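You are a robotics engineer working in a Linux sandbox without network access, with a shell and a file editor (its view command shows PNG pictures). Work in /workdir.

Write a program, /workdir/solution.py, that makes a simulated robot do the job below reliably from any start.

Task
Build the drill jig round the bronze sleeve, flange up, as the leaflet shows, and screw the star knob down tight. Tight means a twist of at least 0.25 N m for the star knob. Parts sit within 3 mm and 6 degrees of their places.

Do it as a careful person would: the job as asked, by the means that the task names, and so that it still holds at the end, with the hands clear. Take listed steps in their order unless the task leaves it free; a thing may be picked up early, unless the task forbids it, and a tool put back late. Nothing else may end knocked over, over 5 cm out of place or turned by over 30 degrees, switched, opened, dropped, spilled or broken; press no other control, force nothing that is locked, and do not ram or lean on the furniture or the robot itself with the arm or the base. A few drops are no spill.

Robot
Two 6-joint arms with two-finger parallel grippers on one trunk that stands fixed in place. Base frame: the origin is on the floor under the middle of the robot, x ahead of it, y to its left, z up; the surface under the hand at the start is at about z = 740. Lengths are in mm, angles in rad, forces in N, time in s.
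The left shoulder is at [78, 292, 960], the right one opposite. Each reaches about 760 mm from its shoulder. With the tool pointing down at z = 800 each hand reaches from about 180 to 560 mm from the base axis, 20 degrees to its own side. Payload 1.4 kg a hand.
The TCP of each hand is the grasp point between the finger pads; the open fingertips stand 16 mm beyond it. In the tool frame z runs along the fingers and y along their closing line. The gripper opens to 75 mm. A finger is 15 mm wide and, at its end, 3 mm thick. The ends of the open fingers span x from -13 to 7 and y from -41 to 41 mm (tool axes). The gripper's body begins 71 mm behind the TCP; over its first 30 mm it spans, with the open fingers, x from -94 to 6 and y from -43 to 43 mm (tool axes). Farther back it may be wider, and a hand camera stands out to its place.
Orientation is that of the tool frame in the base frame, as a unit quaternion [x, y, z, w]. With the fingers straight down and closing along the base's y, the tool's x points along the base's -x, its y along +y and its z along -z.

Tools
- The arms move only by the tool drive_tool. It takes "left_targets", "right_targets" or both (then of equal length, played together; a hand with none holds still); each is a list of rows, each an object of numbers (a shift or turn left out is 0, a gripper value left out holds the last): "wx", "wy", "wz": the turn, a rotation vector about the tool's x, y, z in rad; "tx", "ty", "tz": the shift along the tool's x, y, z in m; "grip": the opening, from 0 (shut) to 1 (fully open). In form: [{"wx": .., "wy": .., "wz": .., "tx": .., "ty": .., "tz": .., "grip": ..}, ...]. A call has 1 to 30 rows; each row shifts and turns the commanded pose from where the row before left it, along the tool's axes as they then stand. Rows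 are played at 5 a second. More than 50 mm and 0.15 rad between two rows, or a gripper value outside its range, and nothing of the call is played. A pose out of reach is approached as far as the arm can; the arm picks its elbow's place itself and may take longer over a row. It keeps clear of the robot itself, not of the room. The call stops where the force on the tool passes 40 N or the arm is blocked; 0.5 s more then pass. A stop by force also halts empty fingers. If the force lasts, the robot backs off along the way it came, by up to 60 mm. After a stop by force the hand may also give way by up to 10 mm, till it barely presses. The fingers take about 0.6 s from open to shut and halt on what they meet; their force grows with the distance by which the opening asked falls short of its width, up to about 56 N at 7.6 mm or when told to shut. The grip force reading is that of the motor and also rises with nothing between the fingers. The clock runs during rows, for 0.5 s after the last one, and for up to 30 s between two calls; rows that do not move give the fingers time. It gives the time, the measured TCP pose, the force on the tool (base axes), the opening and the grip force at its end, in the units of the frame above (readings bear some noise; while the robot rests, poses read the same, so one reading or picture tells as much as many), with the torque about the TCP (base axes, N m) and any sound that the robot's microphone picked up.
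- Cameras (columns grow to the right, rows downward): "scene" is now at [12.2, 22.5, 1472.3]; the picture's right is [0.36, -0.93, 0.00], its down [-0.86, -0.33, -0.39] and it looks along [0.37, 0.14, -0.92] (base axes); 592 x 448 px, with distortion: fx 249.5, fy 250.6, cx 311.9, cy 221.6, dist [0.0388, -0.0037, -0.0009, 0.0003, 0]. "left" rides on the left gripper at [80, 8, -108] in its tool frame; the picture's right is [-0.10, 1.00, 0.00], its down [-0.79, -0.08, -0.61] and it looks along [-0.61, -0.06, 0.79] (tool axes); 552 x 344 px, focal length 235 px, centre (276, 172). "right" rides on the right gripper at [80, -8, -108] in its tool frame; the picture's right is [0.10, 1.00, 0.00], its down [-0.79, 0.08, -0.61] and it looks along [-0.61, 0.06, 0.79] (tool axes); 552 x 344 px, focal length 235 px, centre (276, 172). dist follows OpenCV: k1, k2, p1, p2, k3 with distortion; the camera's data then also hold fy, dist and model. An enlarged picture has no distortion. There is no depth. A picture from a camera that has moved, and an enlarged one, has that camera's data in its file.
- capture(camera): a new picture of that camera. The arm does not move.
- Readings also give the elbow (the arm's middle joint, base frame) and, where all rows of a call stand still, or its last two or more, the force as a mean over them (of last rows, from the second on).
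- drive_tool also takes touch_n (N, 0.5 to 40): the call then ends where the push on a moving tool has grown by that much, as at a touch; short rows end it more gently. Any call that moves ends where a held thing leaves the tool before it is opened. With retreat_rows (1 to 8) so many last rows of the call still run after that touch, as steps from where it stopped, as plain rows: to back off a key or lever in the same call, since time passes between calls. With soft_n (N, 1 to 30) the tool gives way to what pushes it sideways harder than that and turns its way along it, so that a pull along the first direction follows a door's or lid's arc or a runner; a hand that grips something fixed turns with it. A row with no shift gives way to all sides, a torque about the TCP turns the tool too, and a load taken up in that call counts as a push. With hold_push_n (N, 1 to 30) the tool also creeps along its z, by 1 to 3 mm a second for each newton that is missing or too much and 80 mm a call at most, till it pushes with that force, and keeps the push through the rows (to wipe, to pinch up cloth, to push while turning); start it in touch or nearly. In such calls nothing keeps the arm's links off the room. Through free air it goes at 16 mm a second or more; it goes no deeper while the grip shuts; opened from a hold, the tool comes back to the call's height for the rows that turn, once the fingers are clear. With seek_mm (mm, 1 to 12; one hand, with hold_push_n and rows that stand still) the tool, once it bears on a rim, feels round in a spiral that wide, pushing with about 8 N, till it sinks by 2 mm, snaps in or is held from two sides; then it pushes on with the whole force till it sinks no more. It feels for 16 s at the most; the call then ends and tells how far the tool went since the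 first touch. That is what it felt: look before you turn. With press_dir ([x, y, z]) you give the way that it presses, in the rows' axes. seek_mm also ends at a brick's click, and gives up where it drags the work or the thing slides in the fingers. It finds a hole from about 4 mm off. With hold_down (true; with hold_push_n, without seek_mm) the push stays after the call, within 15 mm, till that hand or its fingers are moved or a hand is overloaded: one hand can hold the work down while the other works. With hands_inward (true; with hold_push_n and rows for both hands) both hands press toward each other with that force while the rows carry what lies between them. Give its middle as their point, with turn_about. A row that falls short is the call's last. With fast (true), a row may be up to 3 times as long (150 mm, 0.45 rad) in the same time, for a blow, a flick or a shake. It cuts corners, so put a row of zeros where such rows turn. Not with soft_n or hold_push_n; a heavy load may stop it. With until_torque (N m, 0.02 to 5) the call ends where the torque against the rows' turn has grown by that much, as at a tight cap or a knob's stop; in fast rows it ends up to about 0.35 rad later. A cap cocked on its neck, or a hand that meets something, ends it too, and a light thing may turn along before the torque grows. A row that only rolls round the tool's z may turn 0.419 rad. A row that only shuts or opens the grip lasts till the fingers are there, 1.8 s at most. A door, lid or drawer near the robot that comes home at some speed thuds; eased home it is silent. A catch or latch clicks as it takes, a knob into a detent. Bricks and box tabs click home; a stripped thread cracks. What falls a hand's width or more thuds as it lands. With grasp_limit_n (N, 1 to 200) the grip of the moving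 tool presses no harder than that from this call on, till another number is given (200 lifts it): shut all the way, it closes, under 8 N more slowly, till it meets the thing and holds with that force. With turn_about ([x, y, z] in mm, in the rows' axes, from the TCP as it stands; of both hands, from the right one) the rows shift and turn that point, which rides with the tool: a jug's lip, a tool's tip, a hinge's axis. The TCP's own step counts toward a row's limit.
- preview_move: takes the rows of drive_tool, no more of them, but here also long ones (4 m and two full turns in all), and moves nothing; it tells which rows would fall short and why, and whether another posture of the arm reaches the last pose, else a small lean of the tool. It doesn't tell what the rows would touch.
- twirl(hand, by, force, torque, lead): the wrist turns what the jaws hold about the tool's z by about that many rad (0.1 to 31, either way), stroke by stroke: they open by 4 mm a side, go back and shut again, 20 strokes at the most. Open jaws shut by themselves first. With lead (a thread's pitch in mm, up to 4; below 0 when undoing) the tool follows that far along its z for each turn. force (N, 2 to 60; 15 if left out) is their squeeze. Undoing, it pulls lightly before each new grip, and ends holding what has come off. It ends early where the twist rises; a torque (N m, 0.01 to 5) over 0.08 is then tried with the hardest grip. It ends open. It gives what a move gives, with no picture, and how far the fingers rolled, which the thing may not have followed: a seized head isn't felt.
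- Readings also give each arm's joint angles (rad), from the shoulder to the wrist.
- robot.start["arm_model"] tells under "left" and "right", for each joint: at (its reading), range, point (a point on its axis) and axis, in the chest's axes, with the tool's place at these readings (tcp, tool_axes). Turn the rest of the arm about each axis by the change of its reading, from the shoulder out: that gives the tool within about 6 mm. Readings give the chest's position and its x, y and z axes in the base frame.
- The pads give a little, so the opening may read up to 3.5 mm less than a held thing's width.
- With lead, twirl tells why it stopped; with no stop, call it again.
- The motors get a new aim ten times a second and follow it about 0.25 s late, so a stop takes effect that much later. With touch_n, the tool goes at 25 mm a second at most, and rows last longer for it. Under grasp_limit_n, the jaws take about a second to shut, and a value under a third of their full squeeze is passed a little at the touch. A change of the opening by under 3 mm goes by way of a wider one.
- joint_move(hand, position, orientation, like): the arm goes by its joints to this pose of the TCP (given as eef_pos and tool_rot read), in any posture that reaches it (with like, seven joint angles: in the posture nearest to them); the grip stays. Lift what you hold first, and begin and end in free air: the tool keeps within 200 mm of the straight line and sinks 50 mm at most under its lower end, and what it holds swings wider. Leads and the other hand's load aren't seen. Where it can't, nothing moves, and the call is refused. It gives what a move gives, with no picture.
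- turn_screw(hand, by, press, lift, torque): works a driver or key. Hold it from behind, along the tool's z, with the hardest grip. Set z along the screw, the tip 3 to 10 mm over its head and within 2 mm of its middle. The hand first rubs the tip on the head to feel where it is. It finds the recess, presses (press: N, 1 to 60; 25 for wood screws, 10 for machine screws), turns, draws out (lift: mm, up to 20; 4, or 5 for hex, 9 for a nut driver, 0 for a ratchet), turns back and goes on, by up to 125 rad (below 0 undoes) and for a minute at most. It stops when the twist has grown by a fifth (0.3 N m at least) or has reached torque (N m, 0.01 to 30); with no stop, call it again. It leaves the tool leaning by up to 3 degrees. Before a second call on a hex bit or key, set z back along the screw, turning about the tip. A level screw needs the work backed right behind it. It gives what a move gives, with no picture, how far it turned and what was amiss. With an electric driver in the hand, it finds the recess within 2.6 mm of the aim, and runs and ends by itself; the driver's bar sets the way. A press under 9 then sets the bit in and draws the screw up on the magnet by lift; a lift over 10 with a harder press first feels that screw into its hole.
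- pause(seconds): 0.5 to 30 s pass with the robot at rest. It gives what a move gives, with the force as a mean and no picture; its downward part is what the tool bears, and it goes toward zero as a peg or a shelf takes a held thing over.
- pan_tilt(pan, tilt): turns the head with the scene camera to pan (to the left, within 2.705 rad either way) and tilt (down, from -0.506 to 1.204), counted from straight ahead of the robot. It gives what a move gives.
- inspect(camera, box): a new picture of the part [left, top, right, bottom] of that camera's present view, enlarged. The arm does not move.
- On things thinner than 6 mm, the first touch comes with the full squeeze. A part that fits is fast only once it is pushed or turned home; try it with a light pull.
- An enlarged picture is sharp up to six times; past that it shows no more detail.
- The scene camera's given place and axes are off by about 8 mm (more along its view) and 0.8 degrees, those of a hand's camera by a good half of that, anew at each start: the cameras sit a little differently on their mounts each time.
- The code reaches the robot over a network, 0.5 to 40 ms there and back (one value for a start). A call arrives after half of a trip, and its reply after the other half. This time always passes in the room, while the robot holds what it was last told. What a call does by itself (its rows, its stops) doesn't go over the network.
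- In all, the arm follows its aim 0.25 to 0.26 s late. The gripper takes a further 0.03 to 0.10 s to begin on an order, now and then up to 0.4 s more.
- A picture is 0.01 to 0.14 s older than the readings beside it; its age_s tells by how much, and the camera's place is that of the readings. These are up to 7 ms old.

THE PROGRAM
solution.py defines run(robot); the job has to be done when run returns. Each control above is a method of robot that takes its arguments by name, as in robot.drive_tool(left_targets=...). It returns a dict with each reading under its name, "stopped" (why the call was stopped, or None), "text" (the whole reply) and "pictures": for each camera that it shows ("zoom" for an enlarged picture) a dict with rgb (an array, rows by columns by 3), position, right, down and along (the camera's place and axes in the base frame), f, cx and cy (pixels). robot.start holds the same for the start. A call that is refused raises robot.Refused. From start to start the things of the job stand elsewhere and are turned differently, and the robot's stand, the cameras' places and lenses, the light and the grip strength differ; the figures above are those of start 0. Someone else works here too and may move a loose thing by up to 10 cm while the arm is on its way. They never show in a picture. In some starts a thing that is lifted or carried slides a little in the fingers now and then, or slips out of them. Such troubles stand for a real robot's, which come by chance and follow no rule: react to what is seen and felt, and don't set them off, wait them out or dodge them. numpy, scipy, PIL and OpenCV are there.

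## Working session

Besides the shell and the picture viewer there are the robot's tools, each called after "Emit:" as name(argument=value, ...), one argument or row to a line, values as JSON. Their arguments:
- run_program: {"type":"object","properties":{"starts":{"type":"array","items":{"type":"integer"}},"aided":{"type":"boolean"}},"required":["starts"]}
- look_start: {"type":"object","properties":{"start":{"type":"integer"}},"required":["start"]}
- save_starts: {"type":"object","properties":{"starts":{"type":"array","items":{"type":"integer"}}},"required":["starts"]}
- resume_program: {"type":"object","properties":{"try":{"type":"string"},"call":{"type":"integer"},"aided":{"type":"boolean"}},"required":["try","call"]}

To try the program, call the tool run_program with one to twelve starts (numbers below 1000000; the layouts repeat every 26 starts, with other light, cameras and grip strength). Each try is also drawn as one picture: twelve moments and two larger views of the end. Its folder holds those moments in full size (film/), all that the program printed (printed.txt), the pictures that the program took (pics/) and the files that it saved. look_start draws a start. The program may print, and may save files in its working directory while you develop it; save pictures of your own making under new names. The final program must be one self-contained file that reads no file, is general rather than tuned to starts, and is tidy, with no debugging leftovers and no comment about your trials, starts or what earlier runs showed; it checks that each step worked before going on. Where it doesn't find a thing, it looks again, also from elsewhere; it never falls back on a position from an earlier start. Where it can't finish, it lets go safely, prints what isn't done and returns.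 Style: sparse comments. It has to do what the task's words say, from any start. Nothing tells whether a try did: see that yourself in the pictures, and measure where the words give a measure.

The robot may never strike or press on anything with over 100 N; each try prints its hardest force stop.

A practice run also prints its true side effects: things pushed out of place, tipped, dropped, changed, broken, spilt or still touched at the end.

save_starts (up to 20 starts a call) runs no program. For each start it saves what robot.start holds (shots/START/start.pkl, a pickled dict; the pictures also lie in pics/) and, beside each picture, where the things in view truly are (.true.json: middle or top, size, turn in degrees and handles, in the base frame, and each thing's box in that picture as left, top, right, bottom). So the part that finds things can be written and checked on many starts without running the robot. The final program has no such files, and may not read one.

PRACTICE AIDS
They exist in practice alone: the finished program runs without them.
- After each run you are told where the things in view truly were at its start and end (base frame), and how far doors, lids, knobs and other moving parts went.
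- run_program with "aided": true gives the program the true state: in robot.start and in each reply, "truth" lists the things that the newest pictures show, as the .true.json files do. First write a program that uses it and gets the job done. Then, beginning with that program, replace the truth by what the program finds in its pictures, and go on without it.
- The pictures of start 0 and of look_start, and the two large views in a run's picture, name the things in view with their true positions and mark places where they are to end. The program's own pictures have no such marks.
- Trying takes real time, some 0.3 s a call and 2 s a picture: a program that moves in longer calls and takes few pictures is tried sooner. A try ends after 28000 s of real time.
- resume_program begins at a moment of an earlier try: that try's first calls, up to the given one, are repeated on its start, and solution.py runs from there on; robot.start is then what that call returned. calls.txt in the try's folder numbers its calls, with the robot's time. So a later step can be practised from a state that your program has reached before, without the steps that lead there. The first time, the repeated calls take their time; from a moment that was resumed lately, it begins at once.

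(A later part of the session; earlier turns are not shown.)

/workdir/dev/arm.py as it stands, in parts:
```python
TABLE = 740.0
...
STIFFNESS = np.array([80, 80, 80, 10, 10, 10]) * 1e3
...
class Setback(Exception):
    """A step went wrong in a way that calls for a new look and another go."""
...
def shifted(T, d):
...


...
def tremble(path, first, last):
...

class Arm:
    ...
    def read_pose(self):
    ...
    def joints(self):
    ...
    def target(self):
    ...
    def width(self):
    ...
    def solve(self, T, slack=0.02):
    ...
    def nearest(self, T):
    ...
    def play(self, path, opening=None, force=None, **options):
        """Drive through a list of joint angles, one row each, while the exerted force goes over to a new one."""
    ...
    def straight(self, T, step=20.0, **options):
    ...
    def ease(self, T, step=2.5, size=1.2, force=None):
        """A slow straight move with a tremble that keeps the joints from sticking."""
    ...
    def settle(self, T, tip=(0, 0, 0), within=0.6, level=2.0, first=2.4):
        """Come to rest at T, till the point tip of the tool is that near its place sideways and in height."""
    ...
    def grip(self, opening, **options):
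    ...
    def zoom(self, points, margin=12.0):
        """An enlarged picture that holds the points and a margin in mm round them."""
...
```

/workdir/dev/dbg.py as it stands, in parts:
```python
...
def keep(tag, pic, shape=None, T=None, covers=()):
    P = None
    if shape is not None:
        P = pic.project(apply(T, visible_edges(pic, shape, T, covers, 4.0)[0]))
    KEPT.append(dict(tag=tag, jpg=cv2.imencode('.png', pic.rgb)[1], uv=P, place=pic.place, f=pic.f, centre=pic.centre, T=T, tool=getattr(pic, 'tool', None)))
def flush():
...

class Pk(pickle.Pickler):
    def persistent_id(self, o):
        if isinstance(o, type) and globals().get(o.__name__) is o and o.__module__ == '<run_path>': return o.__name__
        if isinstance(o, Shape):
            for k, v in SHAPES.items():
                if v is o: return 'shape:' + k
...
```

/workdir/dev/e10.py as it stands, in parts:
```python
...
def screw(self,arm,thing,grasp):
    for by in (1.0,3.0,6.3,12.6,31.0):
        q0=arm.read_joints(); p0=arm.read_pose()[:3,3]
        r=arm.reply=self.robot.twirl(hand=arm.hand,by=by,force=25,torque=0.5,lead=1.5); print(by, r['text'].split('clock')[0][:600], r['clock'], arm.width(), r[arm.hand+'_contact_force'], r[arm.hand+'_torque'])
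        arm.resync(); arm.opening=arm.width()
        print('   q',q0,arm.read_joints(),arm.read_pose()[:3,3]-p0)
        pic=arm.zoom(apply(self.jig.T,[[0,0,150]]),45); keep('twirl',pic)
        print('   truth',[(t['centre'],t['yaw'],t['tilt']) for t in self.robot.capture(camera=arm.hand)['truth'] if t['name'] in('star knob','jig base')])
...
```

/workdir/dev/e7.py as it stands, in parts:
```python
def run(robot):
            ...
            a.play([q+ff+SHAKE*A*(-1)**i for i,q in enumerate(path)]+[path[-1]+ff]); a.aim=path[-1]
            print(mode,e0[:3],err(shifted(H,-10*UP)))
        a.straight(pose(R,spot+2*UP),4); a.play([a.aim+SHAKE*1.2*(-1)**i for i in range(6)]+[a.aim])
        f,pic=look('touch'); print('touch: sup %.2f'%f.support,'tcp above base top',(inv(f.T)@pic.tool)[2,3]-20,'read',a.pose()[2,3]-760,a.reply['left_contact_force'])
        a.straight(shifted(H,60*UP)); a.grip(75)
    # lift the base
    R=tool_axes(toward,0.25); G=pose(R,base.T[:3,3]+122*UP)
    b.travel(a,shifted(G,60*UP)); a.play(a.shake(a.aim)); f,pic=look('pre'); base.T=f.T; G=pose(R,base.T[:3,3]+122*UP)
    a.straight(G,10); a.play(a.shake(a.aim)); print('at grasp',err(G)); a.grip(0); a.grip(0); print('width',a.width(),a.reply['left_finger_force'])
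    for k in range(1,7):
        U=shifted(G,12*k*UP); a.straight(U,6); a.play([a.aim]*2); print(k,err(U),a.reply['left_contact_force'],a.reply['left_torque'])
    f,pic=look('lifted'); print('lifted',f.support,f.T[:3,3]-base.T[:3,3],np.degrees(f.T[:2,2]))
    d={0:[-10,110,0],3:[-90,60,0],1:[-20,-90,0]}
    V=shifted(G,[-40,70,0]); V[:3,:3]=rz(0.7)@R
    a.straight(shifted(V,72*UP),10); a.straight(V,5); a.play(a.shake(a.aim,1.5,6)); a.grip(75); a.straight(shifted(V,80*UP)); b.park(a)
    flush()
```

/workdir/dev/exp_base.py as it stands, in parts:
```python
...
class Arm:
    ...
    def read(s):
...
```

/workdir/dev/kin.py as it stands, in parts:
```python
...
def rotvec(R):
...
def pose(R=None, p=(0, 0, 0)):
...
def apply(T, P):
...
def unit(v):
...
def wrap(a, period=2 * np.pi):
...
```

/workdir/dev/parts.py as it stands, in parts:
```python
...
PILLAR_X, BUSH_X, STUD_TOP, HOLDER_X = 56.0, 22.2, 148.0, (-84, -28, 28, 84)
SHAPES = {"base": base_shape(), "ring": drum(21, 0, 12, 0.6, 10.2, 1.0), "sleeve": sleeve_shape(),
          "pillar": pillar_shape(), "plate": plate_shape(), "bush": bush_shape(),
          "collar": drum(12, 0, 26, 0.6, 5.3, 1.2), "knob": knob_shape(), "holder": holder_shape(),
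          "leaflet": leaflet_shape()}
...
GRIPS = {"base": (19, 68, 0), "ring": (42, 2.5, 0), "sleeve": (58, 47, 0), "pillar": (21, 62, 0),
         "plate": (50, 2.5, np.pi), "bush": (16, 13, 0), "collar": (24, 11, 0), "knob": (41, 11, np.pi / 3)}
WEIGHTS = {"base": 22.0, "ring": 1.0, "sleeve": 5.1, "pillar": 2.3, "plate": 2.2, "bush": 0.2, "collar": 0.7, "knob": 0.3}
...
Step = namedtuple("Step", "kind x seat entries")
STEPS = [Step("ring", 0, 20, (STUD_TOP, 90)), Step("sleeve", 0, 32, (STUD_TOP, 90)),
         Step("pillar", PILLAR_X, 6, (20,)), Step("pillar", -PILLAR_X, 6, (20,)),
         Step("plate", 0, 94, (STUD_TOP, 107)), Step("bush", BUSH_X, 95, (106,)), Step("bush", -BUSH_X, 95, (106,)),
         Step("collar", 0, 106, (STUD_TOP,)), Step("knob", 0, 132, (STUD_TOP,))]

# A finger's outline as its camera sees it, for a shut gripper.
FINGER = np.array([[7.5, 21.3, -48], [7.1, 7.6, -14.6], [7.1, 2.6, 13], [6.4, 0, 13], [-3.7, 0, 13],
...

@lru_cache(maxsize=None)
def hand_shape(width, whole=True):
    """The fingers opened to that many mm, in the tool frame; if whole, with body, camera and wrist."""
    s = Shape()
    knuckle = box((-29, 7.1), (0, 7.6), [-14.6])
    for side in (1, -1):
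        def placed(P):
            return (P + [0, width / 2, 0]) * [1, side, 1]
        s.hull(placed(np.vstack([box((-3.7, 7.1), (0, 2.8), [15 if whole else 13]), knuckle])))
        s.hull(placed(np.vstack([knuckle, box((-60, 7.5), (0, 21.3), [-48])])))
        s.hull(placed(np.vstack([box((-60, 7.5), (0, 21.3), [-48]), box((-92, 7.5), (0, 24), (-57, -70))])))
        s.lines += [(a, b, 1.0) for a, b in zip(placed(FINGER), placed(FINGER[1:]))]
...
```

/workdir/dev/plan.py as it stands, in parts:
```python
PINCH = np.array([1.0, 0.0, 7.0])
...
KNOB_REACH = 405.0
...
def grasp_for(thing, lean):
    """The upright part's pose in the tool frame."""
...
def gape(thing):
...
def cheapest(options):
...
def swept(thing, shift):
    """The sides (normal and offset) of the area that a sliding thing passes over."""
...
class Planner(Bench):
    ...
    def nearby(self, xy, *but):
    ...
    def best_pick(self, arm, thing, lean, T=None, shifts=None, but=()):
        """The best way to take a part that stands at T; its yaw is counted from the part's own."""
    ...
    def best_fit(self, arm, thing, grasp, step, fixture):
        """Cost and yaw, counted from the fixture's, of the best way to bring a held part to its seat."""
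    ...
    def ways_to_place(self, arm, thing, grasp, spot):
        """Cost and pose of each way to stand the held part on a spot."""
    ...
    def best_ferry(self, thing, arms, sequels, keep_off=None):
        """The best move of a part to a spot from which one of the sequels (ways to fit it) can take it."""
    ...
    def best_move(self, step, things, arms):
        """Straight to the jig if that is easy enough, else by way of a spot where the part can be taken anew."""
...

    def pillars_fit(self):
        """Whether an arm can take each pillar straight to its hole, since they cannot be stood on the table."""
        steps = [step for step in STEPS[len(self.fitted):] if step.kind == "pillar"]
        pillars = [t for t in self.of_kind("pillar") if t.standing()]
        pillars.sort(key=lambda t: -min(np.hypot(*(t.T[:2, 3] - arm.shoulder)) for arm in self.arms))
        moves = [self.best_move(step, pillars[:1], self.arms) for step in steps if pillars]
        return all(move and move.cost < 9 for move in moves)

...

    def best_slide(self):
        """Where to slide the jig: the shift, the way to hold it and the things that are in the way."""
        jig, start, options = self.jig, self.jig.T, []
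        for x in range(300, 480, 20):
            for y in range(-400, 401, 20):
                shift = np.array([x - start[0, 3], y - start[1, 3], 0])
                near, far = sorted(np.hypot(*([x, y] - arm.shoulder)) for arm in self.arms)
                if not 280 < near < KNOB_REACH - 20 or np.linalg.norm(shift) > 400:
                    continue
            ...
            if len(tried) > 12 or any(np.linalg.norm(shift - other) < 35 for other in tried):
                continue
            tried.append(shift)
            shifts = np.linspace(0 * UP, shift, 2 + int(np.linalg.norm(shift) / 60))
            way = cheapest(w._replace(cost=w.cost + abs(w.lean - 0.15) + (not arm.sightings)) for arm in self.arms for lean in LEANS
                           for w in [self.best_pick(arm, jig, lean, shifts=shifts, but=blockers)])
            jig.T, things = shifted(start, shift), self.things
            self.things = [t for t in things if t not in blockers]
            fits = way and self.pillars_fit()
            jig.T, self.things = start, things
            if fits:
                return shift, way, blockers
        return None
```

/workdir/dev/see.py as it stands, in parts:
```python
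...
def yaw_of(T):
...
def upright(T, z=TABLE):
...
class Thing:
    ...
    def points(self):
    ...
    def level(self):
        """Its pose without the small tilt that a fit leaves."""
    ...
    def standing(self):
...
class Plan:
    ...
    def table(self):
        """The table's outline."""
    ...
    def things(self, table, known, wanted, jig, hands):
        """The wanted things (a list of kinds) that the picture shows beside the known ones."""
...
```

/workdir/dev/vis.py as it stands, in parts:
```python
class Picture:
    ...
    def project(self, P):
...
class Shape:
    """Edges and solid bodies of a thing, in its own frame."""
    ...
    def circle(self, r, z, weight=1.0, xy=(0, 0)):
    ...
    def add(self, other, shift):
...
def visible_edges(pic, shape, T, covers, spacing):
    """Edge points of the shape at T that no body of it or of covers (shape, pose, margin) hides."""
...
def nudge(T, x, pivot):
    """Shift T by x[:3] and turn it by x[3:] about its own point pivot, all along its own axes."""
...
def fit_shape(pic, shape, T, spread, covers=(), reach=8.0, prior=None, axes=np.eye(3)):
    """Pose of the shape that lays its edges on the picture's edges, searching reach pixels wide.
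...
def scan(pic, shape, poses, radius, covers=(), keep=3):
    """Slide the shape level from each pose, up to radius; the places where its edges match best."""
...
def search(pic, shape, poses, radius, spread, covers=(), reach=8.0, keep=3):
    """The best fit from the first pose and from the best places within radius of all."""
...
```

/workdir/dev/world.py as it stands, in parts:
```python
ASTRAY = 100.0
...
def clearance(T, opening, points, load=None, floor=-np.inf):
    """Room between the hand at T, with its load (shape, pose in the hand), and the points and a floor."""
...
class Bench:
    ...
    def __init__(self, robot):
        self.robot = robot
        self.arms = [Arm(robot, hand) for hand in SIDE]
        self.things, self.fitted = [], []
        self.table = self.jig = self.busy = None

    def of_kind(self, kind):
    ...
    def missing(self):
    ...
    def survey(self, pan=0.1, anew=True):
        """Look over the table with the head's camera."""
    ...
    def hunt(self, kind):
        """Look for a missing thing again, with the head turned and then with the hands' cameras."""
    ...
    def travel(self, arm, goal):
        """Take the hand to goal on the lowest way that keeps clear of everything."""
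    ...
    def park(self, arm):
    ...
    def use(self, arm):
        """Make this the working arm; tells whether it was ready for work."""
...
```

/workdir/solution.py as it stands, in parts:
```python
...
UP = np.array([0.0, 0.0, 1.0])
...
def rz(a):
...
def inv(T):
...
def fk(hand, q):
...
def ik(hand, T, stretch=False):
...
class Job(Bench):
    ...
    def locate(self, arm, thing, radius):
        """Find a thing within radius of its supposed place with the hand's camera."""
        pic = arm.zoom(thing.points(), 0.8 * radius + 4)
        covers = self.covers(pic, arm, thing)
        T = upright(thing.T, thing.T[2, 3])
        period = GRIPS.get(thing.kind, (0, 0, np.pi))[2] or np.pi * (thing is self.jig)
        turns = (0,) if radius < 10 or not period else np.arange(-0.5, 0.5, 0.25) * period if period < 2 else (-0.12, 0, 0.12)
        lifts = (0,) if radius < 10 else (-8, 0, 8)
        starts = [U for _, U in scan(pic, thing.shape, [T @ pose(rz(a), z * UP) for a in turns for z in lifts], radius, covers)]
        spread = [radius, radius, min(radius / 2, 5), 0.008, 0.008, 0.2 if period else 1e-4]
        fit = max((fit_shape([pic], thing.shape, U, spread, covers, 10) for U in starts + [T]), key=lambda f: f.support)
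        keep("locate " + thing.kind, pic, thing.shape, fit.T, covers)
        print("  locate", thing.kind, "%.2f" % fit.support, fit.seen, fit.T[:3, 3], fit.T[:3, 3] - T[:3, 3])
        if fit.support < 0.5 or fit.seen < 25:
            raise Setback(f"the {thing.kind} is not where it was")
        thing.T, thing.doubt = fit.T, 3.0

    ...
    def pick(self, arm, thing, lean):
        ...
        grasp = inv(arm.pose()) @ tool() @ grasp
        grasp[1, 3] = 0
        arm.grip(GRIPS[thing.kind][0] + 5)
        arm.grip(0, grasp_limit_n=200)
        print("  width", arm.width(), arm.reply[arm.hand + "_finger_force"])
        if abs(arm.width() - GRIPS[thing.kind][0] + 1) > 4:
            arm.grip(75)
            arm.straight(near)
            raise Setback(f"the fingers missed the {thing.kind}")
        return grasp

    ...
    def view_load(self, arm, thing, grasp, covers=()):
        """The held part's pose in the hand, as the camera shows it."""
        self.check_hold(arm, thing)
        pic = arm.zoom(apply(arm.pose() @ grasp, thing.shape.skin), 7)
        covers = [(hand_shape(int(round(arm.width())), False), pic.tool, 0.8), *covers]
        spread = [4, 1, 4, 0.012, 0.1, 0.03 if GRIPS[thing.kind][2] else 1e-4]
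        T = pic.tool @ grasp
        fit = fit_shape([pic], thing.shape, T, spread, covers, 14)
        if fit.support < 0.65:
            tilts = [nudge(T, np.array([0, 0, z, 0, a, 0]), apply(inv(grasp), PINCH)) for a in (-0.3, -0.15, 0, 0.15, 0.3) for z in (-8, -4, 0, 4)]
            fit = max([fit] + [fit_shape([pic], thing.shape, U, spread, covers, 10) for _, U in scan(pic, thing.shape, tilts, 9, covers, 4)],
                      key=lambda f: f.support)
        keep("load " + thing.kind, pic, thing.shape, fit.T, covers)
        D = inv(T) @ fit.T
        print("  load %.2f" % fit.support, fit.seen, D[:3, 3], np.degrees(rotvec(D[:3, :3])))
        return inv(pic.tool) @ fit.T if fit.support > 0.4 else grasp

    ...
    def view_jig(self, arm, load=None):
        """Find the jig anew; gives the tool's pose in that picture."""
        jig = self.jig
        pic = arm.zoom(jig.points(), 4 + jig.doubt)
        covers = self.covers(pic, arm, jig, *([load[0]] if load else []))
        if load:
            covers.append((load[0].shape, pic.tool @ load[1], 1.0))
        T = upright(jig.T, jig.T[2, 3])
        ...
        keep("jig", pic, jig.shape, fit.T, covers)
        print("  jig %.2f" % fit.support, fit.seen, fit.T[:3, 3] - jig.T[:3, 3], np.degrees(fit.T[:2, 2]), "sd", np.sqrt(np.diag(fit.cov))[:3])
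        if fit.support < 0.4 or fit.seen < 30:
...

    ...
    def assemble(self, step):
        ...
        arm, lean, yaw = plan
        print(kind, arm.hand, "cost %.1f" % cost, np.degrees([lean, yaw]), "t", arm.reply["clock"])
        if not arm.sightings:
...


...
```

```bash
cd /workdir/dev; cat > job.py <<'EOF'


class Load:
    """A held part and its pose in the hand."""

    def __init__(self, thing, grasp):
        self.thing, self.grasp = thing, grasp

    def tool(self, T):
        return T @ inv(self.grasp)


class Handler(Planner):
    """Takes, carries and stands things."""

    def locate(self, arm, thing, radius):
        """Find a thing within radius of its supposed place with the hand's camera."""
        pic = arm.zoom(thing.points(), 0.8 * radius + 4)
        covers = self.covers(pic, arm, thing)
        turns = {"knob": (0, -0.26, 0.26, 0.52), "plate": (0, -0.12, 0.12), "base": (0, -0.12, 0.12), "holder": (0,)}.get(thing.kind)
        poses = [shifted(thing.level() @ pose(rz(a)), z * UP) for a in turns or (0,) for z in (0, -8, 8)]
        spread = [radius, radius, min(radius / 2, 5), 0.008, 0.008, 0.2 if turns else 1e-4]
        fit = search(pic, thing.shape, poses if radius > 10 else poses[:1], radius, spread, covers, 10)
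        keep("locate " + thing.kind, pic, thing.shape, fit.T, covers)  #D
        print("  locate", thing.kind, "%.2f" % fit.support, fit.seen, fit.T[:3, 3], fit.T[:3, 3] - thing.T[:3, 3])  #D
        if fit.support < 0.5 or fit.seen < 25:
            thing.doubt = ASTRAY
            raise Setback(f"the {thing.kind} is not where it was")
        thing.T, thing.doubt = fit.T, 3.0

    def regard(self, arm, thing, lean):
        """Bring the open hand near a thing and find it; what was surveyed with it is off by as much."""
        tool = thing.level() @ pose(rz(self.best_pick(arm, thing, lean).yaw)) @ inv(grasp_for(thing, lean))
        back = 50 + thing.shape.height - thing.tips
        arm.opening = 75
        self.travel(arm, shifted(tool, -back * unit(tool[:3, 2] - 0.5 * UP)))
        supposed, surveyed = thing.T[:3, 3], thing.doubt >= SCENE_DOUBT
        self.locate(arm, thing, 12 + 2 * thing.doubt)
        error = (thing.T[:3, 3] - supposed) * [1, 1, 0]
        for other in self.things:
            if surveyed and other.doubt >= SCENE_DOUBT and np.linalg.norm(error) < 25:
                other.T = shifted(other.T, error)

    def take_hold(self, arm, thing, way):
        """Shut the fingers on a thing; gives its pose in the hand."""
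        grasp = grasp_for(thing, way.lean)

        def place(z=0.0):
            return shifted(thing.level() @ pose(rz(way.yaw)), z * UP)

        over = min(thing.shape.height - thing.tips, 42) + 10
        arm.opening = gape(thing)
        self.travel(arm, place(over) @ inv(grasp))
        arm.settle(place(over) @ inv(grasp), PINCH, 2.0, 4.0)
        self.locate(arm, thing, 6)
        arm.settle(place(9) @ inv(grasp), PINCH, 1.5, 3.0, first=1.4)
        for _ in range(3):
            arm.settle(place() @ inv(grasp), PINCH, 0.9, 1.5, first=1.2)
            self.locate(arm, thing, 4)
            miss = apply(arm.pose(), PINCH) - apply(place() @ inv(grasp), PINCH)
            print("  at grasp", miss)  #D
            if np.linalg.norm(miss) < 2.0:
                break
        grasp = inv(arm.pose()) @ place()
        grasp[1, 3] = 0
        arm.grip(thing.width + 5)
        arm.grip(0, grasp_limit_n=200)
        print("  width", arm.width(), arm.reply[arm.hand + "_finger_force"])  #D
        if abs(arm.width() - thing.width + 1) > 4:
            arm.grip(gape(thing))
            raise Setback(f"the fingers missed the {thing.kind}")
        return grasp

    def check_hold(self, arm):
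        if arm.width() < arm.load.thing.width - 6:
            raise Setback(f"the {arm.load.thing.kind} slipped out")

    def view_load(self, arm):
        """See how the held part sits in the hand."""
        self.check_hold(arm)
        thing, grasp = arm.load.thing, arm.load.grasp
        pic = arm.zoom(apply(arm.pose() @ grasp, thing.shape.skin), 7)
        covers, T = self.covers(pic, arm, thing), pic.tool @ grasp
        spread = [4, 1, 4, 0.012, 0.1, 0.03 if thing.period else 1e-4]
        fit = fit_shape(pic, thing.shape, T, spread, covers, 14, axes=T[:3, :3])
        if fit.support < 0.65:
            tilts = [nudge(T, np.array([0, 0, z, 0, a, 0]), apply(inv(grasp), PINCH))
                     for a in (-0.3, -0.15, 0, 0.15, 0.3) for z in (-8, -4, 0, 4)]
            fit = max([fit] + [fit_shape(pic, thing.shape, U, spread, covers, 10, axes=T[:3, :3])
                               for _, U in scan(pic, thing.shape, tilts, 9, covers, 4)], key=lambda f: f.support)
        keep("load " + thing.kind, pic, thing.shape, fit.T, covers)  #D
        D = inv(T) @ fit.T  #D
        print("  load %.2f" % fit.support, fit.seen, D[:3, 3], np.degrees(rotvec(D[:3, :3])), arm.width())  #D
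        if fit.support > 0.4:
            arm.load.grasp = inv(pic.tool) @ fit.T

    def pick(self, arm, thing, lean):
        """Take a part and lift it clear."""
        arm.load = Load(thing, self.take_hold(arm, thing, self.best_pick(arm, thing, lean)))
        self.things.remove(thing)
        start = arm.pose()
        arm.force_at = apply(arm.load.grasp, UP * thing.shape.height / 2)
        arm.ease(shifted(start, 3 * UP), 1.0, force=WEIGHTS[thing.kind] * UP)
        if thing.kind == "pillar":
            arm.ease(shifted(start, 22 * UP), 1.5)
        clear = fk(arm.hand, arm.nearest(shifted(start, 42 * UP)))
        arm.straight(clear, 8)
        self.check_hold(arm)
        arm.settle(clear, PINCH, 3.0, 4.0, first=1.5)
        self.view_load(arm)

    def let_go(self, arm, thing):
        """Take the strain off the arm and open the fingers a little."""
        arm.play([arm.joints()] * 5, force=np.zeros(3))
        arm.grip(min(thing.width + 9, 75))
        arm.load = None

    def withdraw(self, arm, rise=25.0):
        arm.ease(shifted(arm.target(), rise * UP), 4.0)

    def put_down(self, arm, spot):
        """Stand the held part on the table."""
        load, thing = arm.load, arm.load.thing
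        self.travel(arm, load.tool(shifted(spot, 28 * UP)))
        arm.settle(load.tool(shifted(spot, 28 * UP)), load.grasp[:3, 3], 3.0, 4.0)
        self.view_load(arm)
        height = np.inf
        for depth in (3, -5, -13, -21, -29):
            arm.ease(load.tool(shifted(spot, depth * UP)), 2.0, force=(WEIGHTS[thing.kind] - 1.5) * UP)
            self.check_hold(arm)
            before, height = height, (arm.pose() @ load.grasp)[2, 3]
            print("  down", depth, height - TABLE)  #D
            if before - height < 2.5:
                break
        else:
            raise Setback("the table was not felt")
        thing.T, thing.doubt = upright(arm.pose() @ load.grasp, (before + height) / 2), 3.0
        arm.ease(load.tool(thing.T), force=-0.5 * UP)
        self.let_go(arm, thing)
        self.things.append(thing)
        self.withdraw(arm, thing.shape.height - thing.tips + 12)
        self.locate(arm, thing, 8)

    def slide(self, arm, way, shift):
        """Draw the jig over the table, taking part of its weight as long as the fingers hold the base itself."""
        jig = self.jig
        grasp = self.take_hold(arm, jig, way)
        start, relief = arm.pose(), 11.0 * (len(self.fitted) < 2)
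        arm.force_at, pull = PINCH, 0.3 * (WEIGHTS["base"] - relief) * unit(shift)
        arm.ease(start, force=relief * UP)
        for share in np.linspace(0, 1, 2 + int(np.linalg.norm(shift) / 25))[1:]:
            goal = shifted(start, share * shift)
            moved = arm.ease(goal, 3.0, force=relief * UP + pull)
            lag = (apply(goal, PINCH) - apply(arm.pose(), PINCH))
            print("  slide", lag, pull, np.degrees(rotvec(arm.pose()[:3, :3] @ goal[:3, :3].T)), arm.width(), arm.reply[arm.hand + "_contact_force"])  #D
            pull = pull + 0.2 * lag * [1, 1, 0]
            if not moved or np.linalg.norm(pull) > 25 or arm.width() < jig.width - 6:
                break
        jig.T, jig.doubt = upright(arm.pose() @ grasp @ pose(rz(-way.yaw)), jig.T[2, 3]), 6.0
        self.slid = True
        arm.ease(arm.pose(), force=np.zeros(3))
        self.let_go(arm, jig)
        arm.grip(gape(jig))
        self.withdraw(arm, STUD_TOP + 15 - jig.tips)
        self.locate(arm, jig, 15)


class Fitting:
    """Brings a held part to its seat on a fixture."""

    def __init__(self, job, arm, step, fixture, yaw):
        self.job, self.arm, self.step, self.fixture, self.yaw = job, arm, step, fixture, yaw
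        self.load, self.thing = arm.load, arm.load.thing
        self.weight = WEIGHTS[step.kind]

    def place(self, z, dx=0.0, dy=0.0):
        return self.fixture.T @ pose(rz(self.yaw), [self.step.x, 0, 0]) @ pose(p=[dx, dy, z])

    def tool(self, z, dx=0.0, dy=0.0):
        return self.load.tool(self.place(z, dx, dy))

    def part(self):
        """The part's pose over its hole or pin."""
        return inv(self.place(0)) @ self.arm.pose() @ self.load.grasp

    def view_fixture(self, *hiding):
        fixture, arm, rough = self.fixture, self.arm, self.fixture.doubt > 2
        pic = arm.zoom(fixture.points(), 4 + fixture.doubt)
        covers, T = self.job.covers(pic, arm, fixture) + list(hiding), fixture.level()
        if not rough and len(visible_edges(pic, fixture.shape, T, covers, 4.0)[0]) < 150:
            return pic
        if rough:
            poses = [shifted(T, z * UP) for z in (0, -5, 5)]
            fit = search(pic, fixture.shape, poses, 8 + 2 * fixture.doubt, [6, 6, 4, 0.006, 0.006, 0.04], covers, 8, 2)
        else:
            fit = fit_shape(pic, fixture.shape, T, [2, 2, 2, 0.006, 0.006, 0.02], covers, 8)
        keep("jig", pic, fixture.shape, fit.T, covers)  #D
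        print("  jig %.2f" % fit.support, fit.seen, fit.T[:3, 3] - fixture.T[:3, 3], np.degrees(fit.T[:2, 2]))  #D
        if fit.support < 0.45 or fit.seen < 30:
            fixture.doubt = ASTRAY
            raise Setback(f"the {fixture.kind} is not where it was")
        fixture.T, fixture.doubt = fit.T, 2.0
        return pic

    def look(self, at_load):
        self.job.check_hold(self.arm)
        if at_load:
            self.job.view_load(self.arm)
        self.view_fixture()
        print("  part at", self.part()[:3, 3], np.degrees(rotvec(self.part()[:3, :3])))  #D
        return self.part()

    def hover(self, z, dy, within, at_load):
        for _ in range(3):
            self.arm.settle(self.tool(z, 0, dy), self.load.grasp[:3, 3], 0.6 * within, first=1.3)
            D, at_load = self.look(at_load), False
            if np.hypot(D[0, 3], D[1, 3] - dy) < within and np.linalg.norm(rotvec(D[:3, :3])) < 0.017:
                break

    def approach(self):
        """Come to rest over the fixture; a plate stays to one side, where it does not hide the pins."""
        arm, aside = self.arm, 0
        if self.step.kind == "plate":
            aside = min((-1, 1), key=lambda k: abs(np.linalg.norm(self.tool(0, 0, 40 * k)[:2, 3] - arm.shoulder) - 330))
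        over = self.tool(max(self.step.entries[0] + 20, STUD_TOP + 15 - self.thing.tips), 0, 42 * aside)
        self.fixture.doubt = max(self.fixture.doubt, 4.0)
        self.job.travel(arm, over)
        arm.settle(over, self.load.grasp[:3, 3], 3.0, 4.0)
        self.look(True)
        return aside

    def enter(self, entry, aside):
        """Get past a height where a hole has to meet a pin."""
        arm = self.arm
        within = 2.0 if entry == STUD_TOP and self.step.kind in ("ring", "sleeve") else 1.0

        def entered():
            print("  pushed", self.part()[:3, 3] - entry * UP, arm.reply[arm.hand + "_contact_force"])  #D
            self.job.check_hold(arm)
            return self.part()[2, 3] < entry - 4.5

        for attempt in range(4):
            far = self.part()[2, 3] > entry + 25
            if far:
                arm.ease(self.tool(entry + 10), 4.0, force=self.weight * UP)
            if aside:
                self.hover(entry + 9, 30 * aside, 3.0, attempt > 0)
            self.hover(entry + 4.5, 0, within, attempt > 0 or far)
            arm.settle(self.tool(entry - 1), self.load.grasp[:3, 3], 0.8 * within, 2.5, first=1.2)
            arm.ease(self.tool(entry - 6), 0.9, force=(self.weight - 3 - attempt) * UP)
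            if entered():
                return
            miss = np.clip(self.look(True)[:2, 3], -3, 3)
            if entered():
                return
            turn = np.linspace(0, 8 * np.pi, 48)
            spiral = np.minimum(turn / 3.5, 5.0)[:, None] * np.c_[np.cos(turn), np.sin(turn)] - miss
            spiral *= np.minimum(turn[::-1] / 2, 1)[:, None]
            arm.play(tremble([arm.nearest(self.tool(entry - 6, *d)) for d in spiral], 1.0, 1.0))
            if entered():
                return
            arm.ease(self.tool(entry + 7), force=self.weight * UP)
        raise Setback(f"the {self.step.kind} does not go in")

    def thread(self):
        aside = self.approach()
        for entry in self.step.entries:
            self.enter(entry, aside if entry == STUD_TOP else 0)

    def height_seen(self):
        """The height of the part, let go of, over the fixture's foot."""
        z = self.part()[2, 3]
        pic = self.view_fixture((self.thing.shape, self.place(z), 2.0))
        covers = self.job.covers(pic, self.arm)
        covers = [(shape, T, -0.3 if shape is self.fixture.shape else margin) for shape, T, margin in covers]
        spread = [0.4, 0.4, 5, 0.004, 0.004, 0.1 if self.step.kind == "knob" else 0.004]
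        turns = (0, -0.26, 0.26, 0.52) if self.step.kind == "knob" else (0,)
        fit = max((fit_shape(pic, self.thing.shape, self.place(h) @ pose(rz(a)), spread, covers, 6)
                   for h in {z, self.step.seat} for a in turns), key=lambda f: f.support)
        keep("seat", pic, self.thing.shape, fit.T, covers)  #D
        D = inv(self.place(0)) @ fit.T
        print("  seen %.2f" % fit.support, fit.seen, D[:3, 3] - self.step.seat * UP)  #D
        if fit.support < 0.4:
            raise Setback(f"the {self.step.kind} is not seen in its place")
        return D[2, 3], yaw_of(D)

    def seat(self):
        """Push the part home and let go of it."""
        arm, seat = self.arm, self.step.seat
        arm.ease(self.tool(seat + 4), 3.0, force=self.weight * UP)
        for push in (2, 7, 14):
            arm.ease(self.tool(seat - 2), 1.5, 1.2 + push / 20, force=-push * UP)
            print("  seat push", push, self.part()[:3, 3] - seat * UP)  #D
            if self.part()[2, 3] > seat + 4 and self.look(True)[2, 3] > seat + 4:
                continue
            self.job.let_go(arm, self.thing)
            if self.height_seen()[0] < seat + 2:
                return
            arm.grip(0)
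            arm.load = self.load
        raise Setback(f"the {self.step.kind} sticks")

    def stroke_range(self, z):
        """The yaws between which the hand can turn the knob."""
        others, ends = self.job.nearby(self.fixture.T[:3, 3], self.fixture), []
        for sense in (-1, 1):
            for a in sense * np.arange(0, 4.5, 0.06):
                T = self.load.tool(self.place(z) @ pose(rz(a)))
                if self.arm.solve(T, 0.15) is None or clearance(T, 75, others) < 15:
                    break
            ends.append(self.yaw + a - 0.06 * sense)
        return ends

    def twist(self):
        """The torque in N m with which the wrist's lag behind its order turns the knob."""
        arm = self.arm
        lag = rotvec(fk(arm.hand, ik(arm.hand, arm.order, True) - arm.trim)[:3, :3] @ arm.read_pose()[:3, :3].T)
        return -lag[2] * STIFFNESS[5] / 1000

    def turn(self, z, end):
        """Turn the held knob clockwise to the yaw end; tells whether it came tight on the way."""
        arm = self.arm
        while self.yaw > end + 0.01:
            yaws = np.linspace(self.yaw, end, 1 + int(np.ceil((self.yaw - end) / 0.06)))[1:31]
            path = [arm.nearest(self.load.tool(self.place(z) @ pose(rz(a - self.yaw)))) for a in yaws]
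            free = arm.play(path, force=-3 * UP, until_torque=0.25)
            self.job.check_hold(arm)
            print("  turn", free, "%.2f" % self.twist(), yaw_of(self.part()) + self.yaw - yaws[-1], self.part()[:3, 3], arm.reply[arm.hand + "_torque"], arm.reply[arm.hand + "_contact_force"], arm.width())  #D
            if free and self.twist() < 0.3:
                self.yaw = yaws[-1]
                continue
            for _ in range(8):
                self.yaw += yaw_of(self.part())
                arm.play([arm.nearest(self.load.tool(self.place(z) @ pose(rz(-0.085))))] * 4, force=-1 * UP)
                print("  tighten %.2f" % self.twist(), yaw_of(self.part()), self.part()[:3, 3], arm.reply[arm.hand + "_torque"])  #D
                if self.twist() > 0.65 and -arm.reply[arm.hand + "_torque"][2] * TORQUE_SIGN > 0.35:
                    self.yaw += yaw_of(self.part())
                    return True
            self.yaw += yaw_of(self.part())
        return False

    def screw(self):
        """Turn the knob down stroke by stroke till it is tight."""
        arm, knob, seat = self.arm, self.thing, self.step.seat
        z = self.part()[2, 3]
        low, high = self.stroke_range(z)
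        print("  strokes", low, self.yaw, high)  #D
        for _ in range(40):
            tight = self.turn(z, low)
            self.job.let_go(arm, knob)
            arm.grip(75)
            if not tight:
                self.yaw += knob.period * int((high - self.yaw) / knob.period)
            self.load.grasp = grasp_for(knob, 0.0)
            now = yaw_of(self.part())
            arm.play([arm.nearest(self.load.tool(self.place(z) @ pose(rz(a)))) for a in
                      np.linspace(self.swing(), 0, 2 + int(abs(self.swing()) / 0.12))])
            arm.settle(self.tool(z), PINCH, 1.5, 2.0, first=1.3)
            z, spin = self.height_seen()
            if tight:
                if z > seat + 2.5:
                    raise Setback("the knob binds before it is down")
                return
            self.yaw += wrap(spin, knob.period)
            arm.settle(self.tool(z), PINCH, 1.0, 1.5, first=1.2)
            arm.grip(knob.width + 8)
            arm.grip(0)
            arm.load = self.load
        raise Setback("the knob does not come tight")

    def swing(self):
        """How far the hand is turned from where it would hold the part, counted the way the wrist can go."""
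        return self.arm.nearest(self.tool(self.step.seat))[5] - self.arm.aim[5]


TORQUE_SIGN = -1


class Job(Handler):
    def carry(self, choose, things):
        """Make the move that choose(things, arms) gives, weighed anew once the hand has seen the part."""
        move = choose(things, self.arms)
        if move is None:
            raise Setback(f"there is no way to move the {things[0].kind}")
        if not self.use(move.arm):
            return
        arm, thing = move.arm, move.thing
        self.regard(arm, thing, move.lean)
        move = choose([thing], [arm])
        if move is None:
            return
        print(thing.kind, arm.hand, "cost %.1f" % move.cost, np.degrees([move.lean, move.yaw]), move.spot is not None and move.spot[:2, 3], "t", arm.reply["clock"])  #D
        self.pick(arm, thing, move.lean)
        if move.spot is not None:
            return self.put_down(arm, move.spot)
        step = STEPS[len(self.fitted)]
        fitting = Fitting(self, arm, step, self.jig, move.yaw)
        fitting.thread()
        fitting.screw() if step.kind == "knob" else fitting.seat()
        self.mark_fitted()
        self.withdraw(arm, max(self.jig.T[2, 3] + STUD_TOP + 35 - arm.target()[2, 3], 40))

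    def mark_fitted(self):
        step = STEPS[len(self.fitted)]
        self.fitted.append(step)
        self.jig.shape = built(len(self.fitted))
        if step.kind in ("sleeve", "plate"):
            self.jig.width, tips, self.jig.period = GRIPS[step.kind]
            self.jig.tips = step.seat + tips

    def bring_jig(self):
        """Slide the jig to where the arms can work on it, after clearing its way."""
        plan = self.best_slide()
        if plan is None:
            raise Setback("the jig cannot be brought within reach")
        shift, way, blockers = plan
        print("slide", shift, way.arm.hand, np.degrees([way.lean, way.yaw]), [t.kind for t in blockers])  #D
        if blockers:
            area = swept(self.jig, shift)
            return self.carry(lambda things, arms: self.best_ferry(things[0], arms, [], area), blockers)
        if self.use(way.arm):
            goal = self.jig.T[:3, 3] + shift
            self.regard(way.arm, self.jig, way.lean)
            self.slide(way.arm, way, shift)

    def advance(self):
        step = STEPS[len(self.fitted)]
        for kind in ("base", step.kind):
            if not self.of_kind(kind):
                self.hunt(kind)
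        if not self.jig_in_reach():
            return self.bring_jig()
        self.carry(lambda things, arms: self.best_move(step, things, arms), self.of_kind(step.kind))

    def stow(self, arm):
        """Put the held part back on the table, or a pillar in its holder."""
        thing, grasp = arm.load.thing, arm.load.grasp
        thing.T = arm.pose() @ grasp
        if np.hypot(*(thing.T[:2, 3] - self.jig.T[:2, 3])) < 90:
            arm.ease(shifted(arm.pose(), UP * max(self.jig.T[2, 3] + STUD_TOP + 12 - thing.T[2, 3], 5)), 3.0,
                     force=WEIGHTS[thing.kind] * UP)
        if thing.kind == "pillar":
            options = [(*self.best_fit(arm, thing, grasp, step, holder), step, holder) for holder in self.of_kind("holder")
                       for x in HOLDER_X for step in [Step("pillar", x, 6, (20,))]]
            best = cheapest(options)
            if best:
                fitting = Fitting(self, arm, best[2], best[3], best[1])
                fitting.thread()
                fitting.seat()
                return self.withdraw(arm, 55)
        lean = np.arccos(-grasp[2, 2])
        spots = sorted(self.spots(thing, arm, lean), key=lambda s: s[0])[:12]
        best = cheapest((cost + rough, T) for rough, spot in spots for cost, T in self.ways_to_place(arm, thing, grasp, spot)[:1])
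        if best is None:
            raise Setback(f"there is no room to put the {thing.kind} down")
        self.put_down(arm, best[1])

    def recover(self):
        """Empty the hands and take stock anew."""
        for arm in self.arms:
            if arm.load and arm.width() > arm.load.thing.width - 6:
                self.stow(arm)
            arm.load, arm.force = None, np.zeros(3)
        self.survey()

    def work(self):
        troubled, setbacks = True, 0
        for _ in range(70):
            try:
                if troubled:
                    self.recover()
                troubled = False
                self.advance()
            except Setback as trouble:
                print("SETBACK", trouble, self.busy and self.busy.reply["clock"])  #D
                troubled, setbacks = True, setbacks + 1
            flush()  #D
            if len(self.fitted) == len(STEPS) or setbacks > MAX_SETBACKS:
                break
        for arm in self.arms:
            self.park(arm)
        if len(self.fitted) < len(STEPS):
            print("Not done:", ", ".join(step.kind for step in STEPS[len(self.fitted):]))


MAX_SETBACKS = 4


def run(robot):
    Job(robot).work()
EOF
python3 - <<'EOF'
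s=open('/workdir/dev/parts.py').read()
s=s.replace('''# A finger's outline''','''
@lru_cache(maxsize=None)
def built(count):
    """The jig's shape after that many steps."""
    s = Shape(120).add(SHAPES["base"], (0, 0, 0))
    for step in STEPS[:count]:
        s.add(SHAPES[step.kind], (step.x, 0, step.seat))
    return s


# A finger's outline''')
open('/workdir/dev/parts.py','w').write(s)
s=open('/workdir/dev/plan.py').read()
old=s[s.index('    def pillars_fit'):s.index('    def best_slide')]
new='''    def pillars_fit(self, limit):
        """Whether an arm can take each pillar straight to its hole, since they cannot be stood on the table."""
        pillars = [t for t in self.of_kind("pillar") if t.standing()]
        pillars.sort(key=lambda t: -min(np.hypot(*(t.T[:2, 3] - arm.shoulder)) for arm in self.arms))
        shape, moves = self.jig.shape, []
        for count, step in enumerate(STEPS):
            if pillars and step.kind == "pillar" and count >= len(self.fitted):
                self.jig.shape = built(count)
                moves.append(self.best_move(step, pillars[:1], self.arms))
        self.jig.shape = shape
        return all(move and move.cost < limit for move in moves)

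    def jig_in_reach(self):
        settled = self.slid or bool(self.fitted)
        reach = min(np.hypot(*(self.jig.T[:2, 3] - arm.shoulder)) for arm in self.arms)
        return 230 - 25 * settled < reach < KNOB_REACH + 25 * settled and self.jig.T[0, 3] > 275 - 20 * settled \\
            and self.pillars_fit(20 if settled else 9)

'''
s=s.replace(old,new).replace("fits = way and self.pillars_fit()","fits = way and self.pillars_fit(9)")
open('/workdir/dev/plan.py','w').write(s)
s=open('/workdir/dev/world.py').read()
s=s.replace("self.table = self.jig = self.busy = None","self.table = self.jig = self.busy = None\n        self.slid = False")
open('/workdir/dev/world.py','w').write(s)
s=open('/workdir/dev/dbg.py').read()
s=s[:s.index('class Pk')]+'''def show_stock(job, plan):
    print('STOCK', [(t.kind, *t.T[:2, 3].round().astype(int).tolist(), *([] if t.standing() else ['LYING'])) for t in job.things], 'missing', job.missing())
    img = plan.pic.rgb.copy()
    for t in job.things:
        for u, v in plan.pic.project(apply(t.T, visible_edges(plan.pic, t.shape, t.T, (), 6.0)[0])).astype(int):
            cv2.circle(img, (int(u), int(v)), 0, (255, 0, 255), -1)
    SHOWN.append(1)
    cv2.imwrite('stock%d.jpg' % len(SHOWN), img[..., ::-1])
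SHOWN = []
'''
s=s.replace("cv2.imencode('.png', pic.rgb)[1]","cv2.imencode('.jpg', pic.rgb, [1, 97])[1]")
open('/workdir/dev/dbg.py','w').write(s)
EOF
cat kv.py; grep -n "torque" ../runs/024_start*/printed.txt | head; head -c 1500 ../runs/024_start*/printed.txt; ls ../runs | tail -5
```

```text
"""kv.py RUN pattern|indices... : montage of kept pictures with fitted edges"""
import sys,pickle,glob,cv2,numpy as np,re
from mont import mont
from PIL import Image,ImageDraw
run=sorted(glob.glob('/workdir/runs/'+sys.argv[1]+'*'))[-1] if not sys.argv[1].endswith('$') else '/workdir/runs/'+sys.argv[1][:-1]
K=pickle.load(open(run+'/kept.pkl','rb'))
if len(sys.argv)==2: print(' '.join('%d:%s'%(i,k['tag'].replace(' ','_')) for i,k in enumerate(K))); sys.exit()
cols,scale=int(sys.argv[2]),float(sys.argv[3]); ims=[]
for a in sys.argv[4:]:
    raw=a.endswith('r'); a=a.rstrip('r'); k=K[int(a)]; im=cv2.imdecode(k['jpg'],1)
    im=(255*np.clip(im/max(np.percentile(im,99),1),0,1)**.7).astype('u1'); im=cv2.resize(im,None,fx=scale,fy=scale,interpolation=cv2.INTER_AREA if scale<1 else cv2.INTER_CUBIC)
    if k['uv'] is not None and not raw:
        for u,v in k['uv']*scale:
            if 0<=u<im.shape[1] and 0<=v<im.shape[0]: im[int(v),int(u)]=(0,255,0)
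    cv2.putText(im,a+' '+k['tag'],(16,14),0,.45,(255,255,0),1); ims.append(im)
mont(ims,'/workdir/pics/a.png',cols)
knob right cost 0.7 [ 0. 15.] t 5.8
fingers right 0.95 [ 4.63  0.68 -5.49]
cal right 0.87 worst 0.1 [ 0.22  0.46  0.44  1.5  -0.61 -0.22] [ 343.49 -245.15  739.94] [-0.04  0.  ]
cal right 0.88 worst 0.6 [ 0.   -0.79  1.57  1.9  -0.53 -2.34] [ 338.09 -247.35  739.52] [0.11 0.11]
cal right 0.83 worst 0.8 [-0.1  -0.83  1.78  1.94 -0.57 -3.09] [ 335.14 -246.48  740.69] [-0.02 -0.01]
cal right 0.84 worst 1.0 [-0.09 -0.85  1.73  2.01 -0.56 -3.11] [ 335.84 -247.11  739.41] [-0.15 -0.18]
cal right 0.84 worst 1.6 [-0.09 -0.83  1.77  1.95 -0.52 -3.02] [ 336.57 -246.88  740.93] [ 0.18 -0.39]
cal right 0.82 worst 1.6 [-0.09 -0.84  1.81  1.89 -0.5  -3.09] [ 336.44 -247.1   740.59] [ 0.09 -0.  ]
knob right cost 0.2 [ 0. 15.] t 67.5
  locate knob 0.91 116 [269.42   0.81 744.61] [-13.58  -2.19   4.61]
  locate knob 0.78 284 [270.17  -0.37 745.54] [ 0.75 -1.18  0.93]
  locate knob 0.81 285 [269.07  -0.29 745.92] [-1.1   0.08  0.38]
  at grasp [ 1.59 -0.7  -1.41]
  locate knob 0.81 285 [268.67  -0.49 746.1 ] [-0.4  -0.2   0.18]
  at grasp [ 0.07  0.18 -1.53]
  width 40.3 52.0
  trim [  2.07 -12.56   3.94  -2.91  -0.81   1.34] [-1.3, -1.0, -1.3]
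  load 0.82 236 [ 0.54  0.11 -0.65] [-0.07 -1.29 -0.27]
  load 0.81 237 [ 0.23  0.06 -0.28] [ 0.   -0.23  0.09]
  jig 0.78 487 [-14.9   -3.35   0.47] [-0.11 -0.21] sd [0.07 0.06 0.25]
  part at [ 17.07   0.09 170.14] [-0.1  -0.59 -0.12]
  jig 0.80 521 [-0.26 -0.6   0.55] [-0.   -0.15] sd [0.09 0.08 0.22]
  part at [  0.92   0.24 152.51] [ 0.11 -0.42  0.020_start0
021_start0
022_start0
023_start0
024_start2
```

```bash
cd /workdir/dev; python3 - <<'EOF'
s=open('job.py').read()
a=s.index('    def twist(self):'); b=s.index('class Job(Handler)')
s=s[:a]+'''    def turning(self, z, end, pace):
        """The joints' way round the stud from the present yaw to end."""
        turns = np.linspace(0, end - self.yaw, 2 + int(abs(end - self.yaw) / pace))[1:]
        return [self.arm.nearest(self.load.tool(self.place(z) @ pose(rz(a)))) for a in turns]

    def twist(self):
        """The torque in N m with which the soft wrist, lagging behind its order, turns the knob clockwise."""
        arm = self.arm
        order = fk(arm.hand, ik(arm.hand, arm.order, True) - arm.trim)
        return -rotvec(order[:3, :3] @ arm.read_pose()[:3, :3].T)[2] * STIFFNESS[5] / 1000

    def turn(self, z, end):
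        """Turn the held knob clockwise to the yaw end; tells whether it came tight on the way."""
        arm = self.arm
        while self.yaw > end + 0.12:
            free = arm.play(self.turning(z, end, 0.06)[:30], force=-3 * UP, until_torque=0.25)
            self.job.check_hold(arm)
            self.yaw += wrap(yaw_of(self.part()))
            print("  turn", free, "%.2f" % self.twist(), "%.2f" % self.yaw, self.part()[:3, 3], arm.reply[arm.hand + "_torque"], arm.reply[arm.hand + "_contact_force"], arm.width())  #D
            for _ in range(0 if free and self.twist() < 0.3 else 8):
                arm.play(self.turning(z, self.yaw - 0.085, 0.1) * 4, force=-1 * UP)
                self.yaw += yaw_of(self.part())
                print("  tighten %.2f" % self.twist(), "%.3f" % self.yaw, self.part()[:3, 3], arm.reply[arm.hand + "_torque"])  #D
                if self.twist() > 0.7:
                    return True
                if self.twist() < 0.25:
                    break
        return False

    def screw(self):
        """Turn the knob down stroke by stroke till it is tight."""
        arm, knob = self.arm, self.thing
        z = self.part()[2, 3]
        low, high = self.stroke_range(z)
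        print("  strokes", low, self.yaw, high)  #D
        for _ in range(40):
            tight = self.turn(z, low)
            self.job.let_go(arm, knob)
            arm.grip(75)
            self.load.grasp = grasp_for(knob, 0.0)
            if not tight:
                back = self.yaw + knob.period * int((high - self.yaw) / knob.period)
                arm.play(self.turning(z, back, 0.12))
                self.yaw = back
                arm.settle(self.tool(z), PINCH, 1.5, 2.0, first=1.3)
            z, spin = self.height_seen()
            if tight and z > self.step.seat + 2.5:
                raise Setback("the knob binds before it is down")
            if tight:
                return
            self.yaw += wrap(spin, knob.period)
            arm.settle(self.tool(z), PINCH, 1.0, 1.5, first=1.2)
            arm.grip(knob.width + 8)
            arm.grip(0)
            arm.load = self.load
        raise Setback("the knob does not come tight")


'''+s[b:]
s=s.replace("            goal = self.jig.T[:3, 3] + shift\n","")
open('job.py','w').write(s)
EOF
echo "kin.py vis.py parts.py arm.py see.py world.py plan.py job.py dbg.py" > files.txt
cat > t1.py <<'EOF'

def run(robot):
    global STEPS
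    job = Job(robot)
    job.survey()
    if job.jig_in_reach():
        STEPS = [STEPS[-2]._replace(seat=91), STEPS[-1]._replace(seat=117)]
        STEPS = STEPS[-1:]
    else:
        STEPS = STEPS[:1]
    job.work()
EOF
./build.sh $(cat files.txt)
```

```text
(no output)
```

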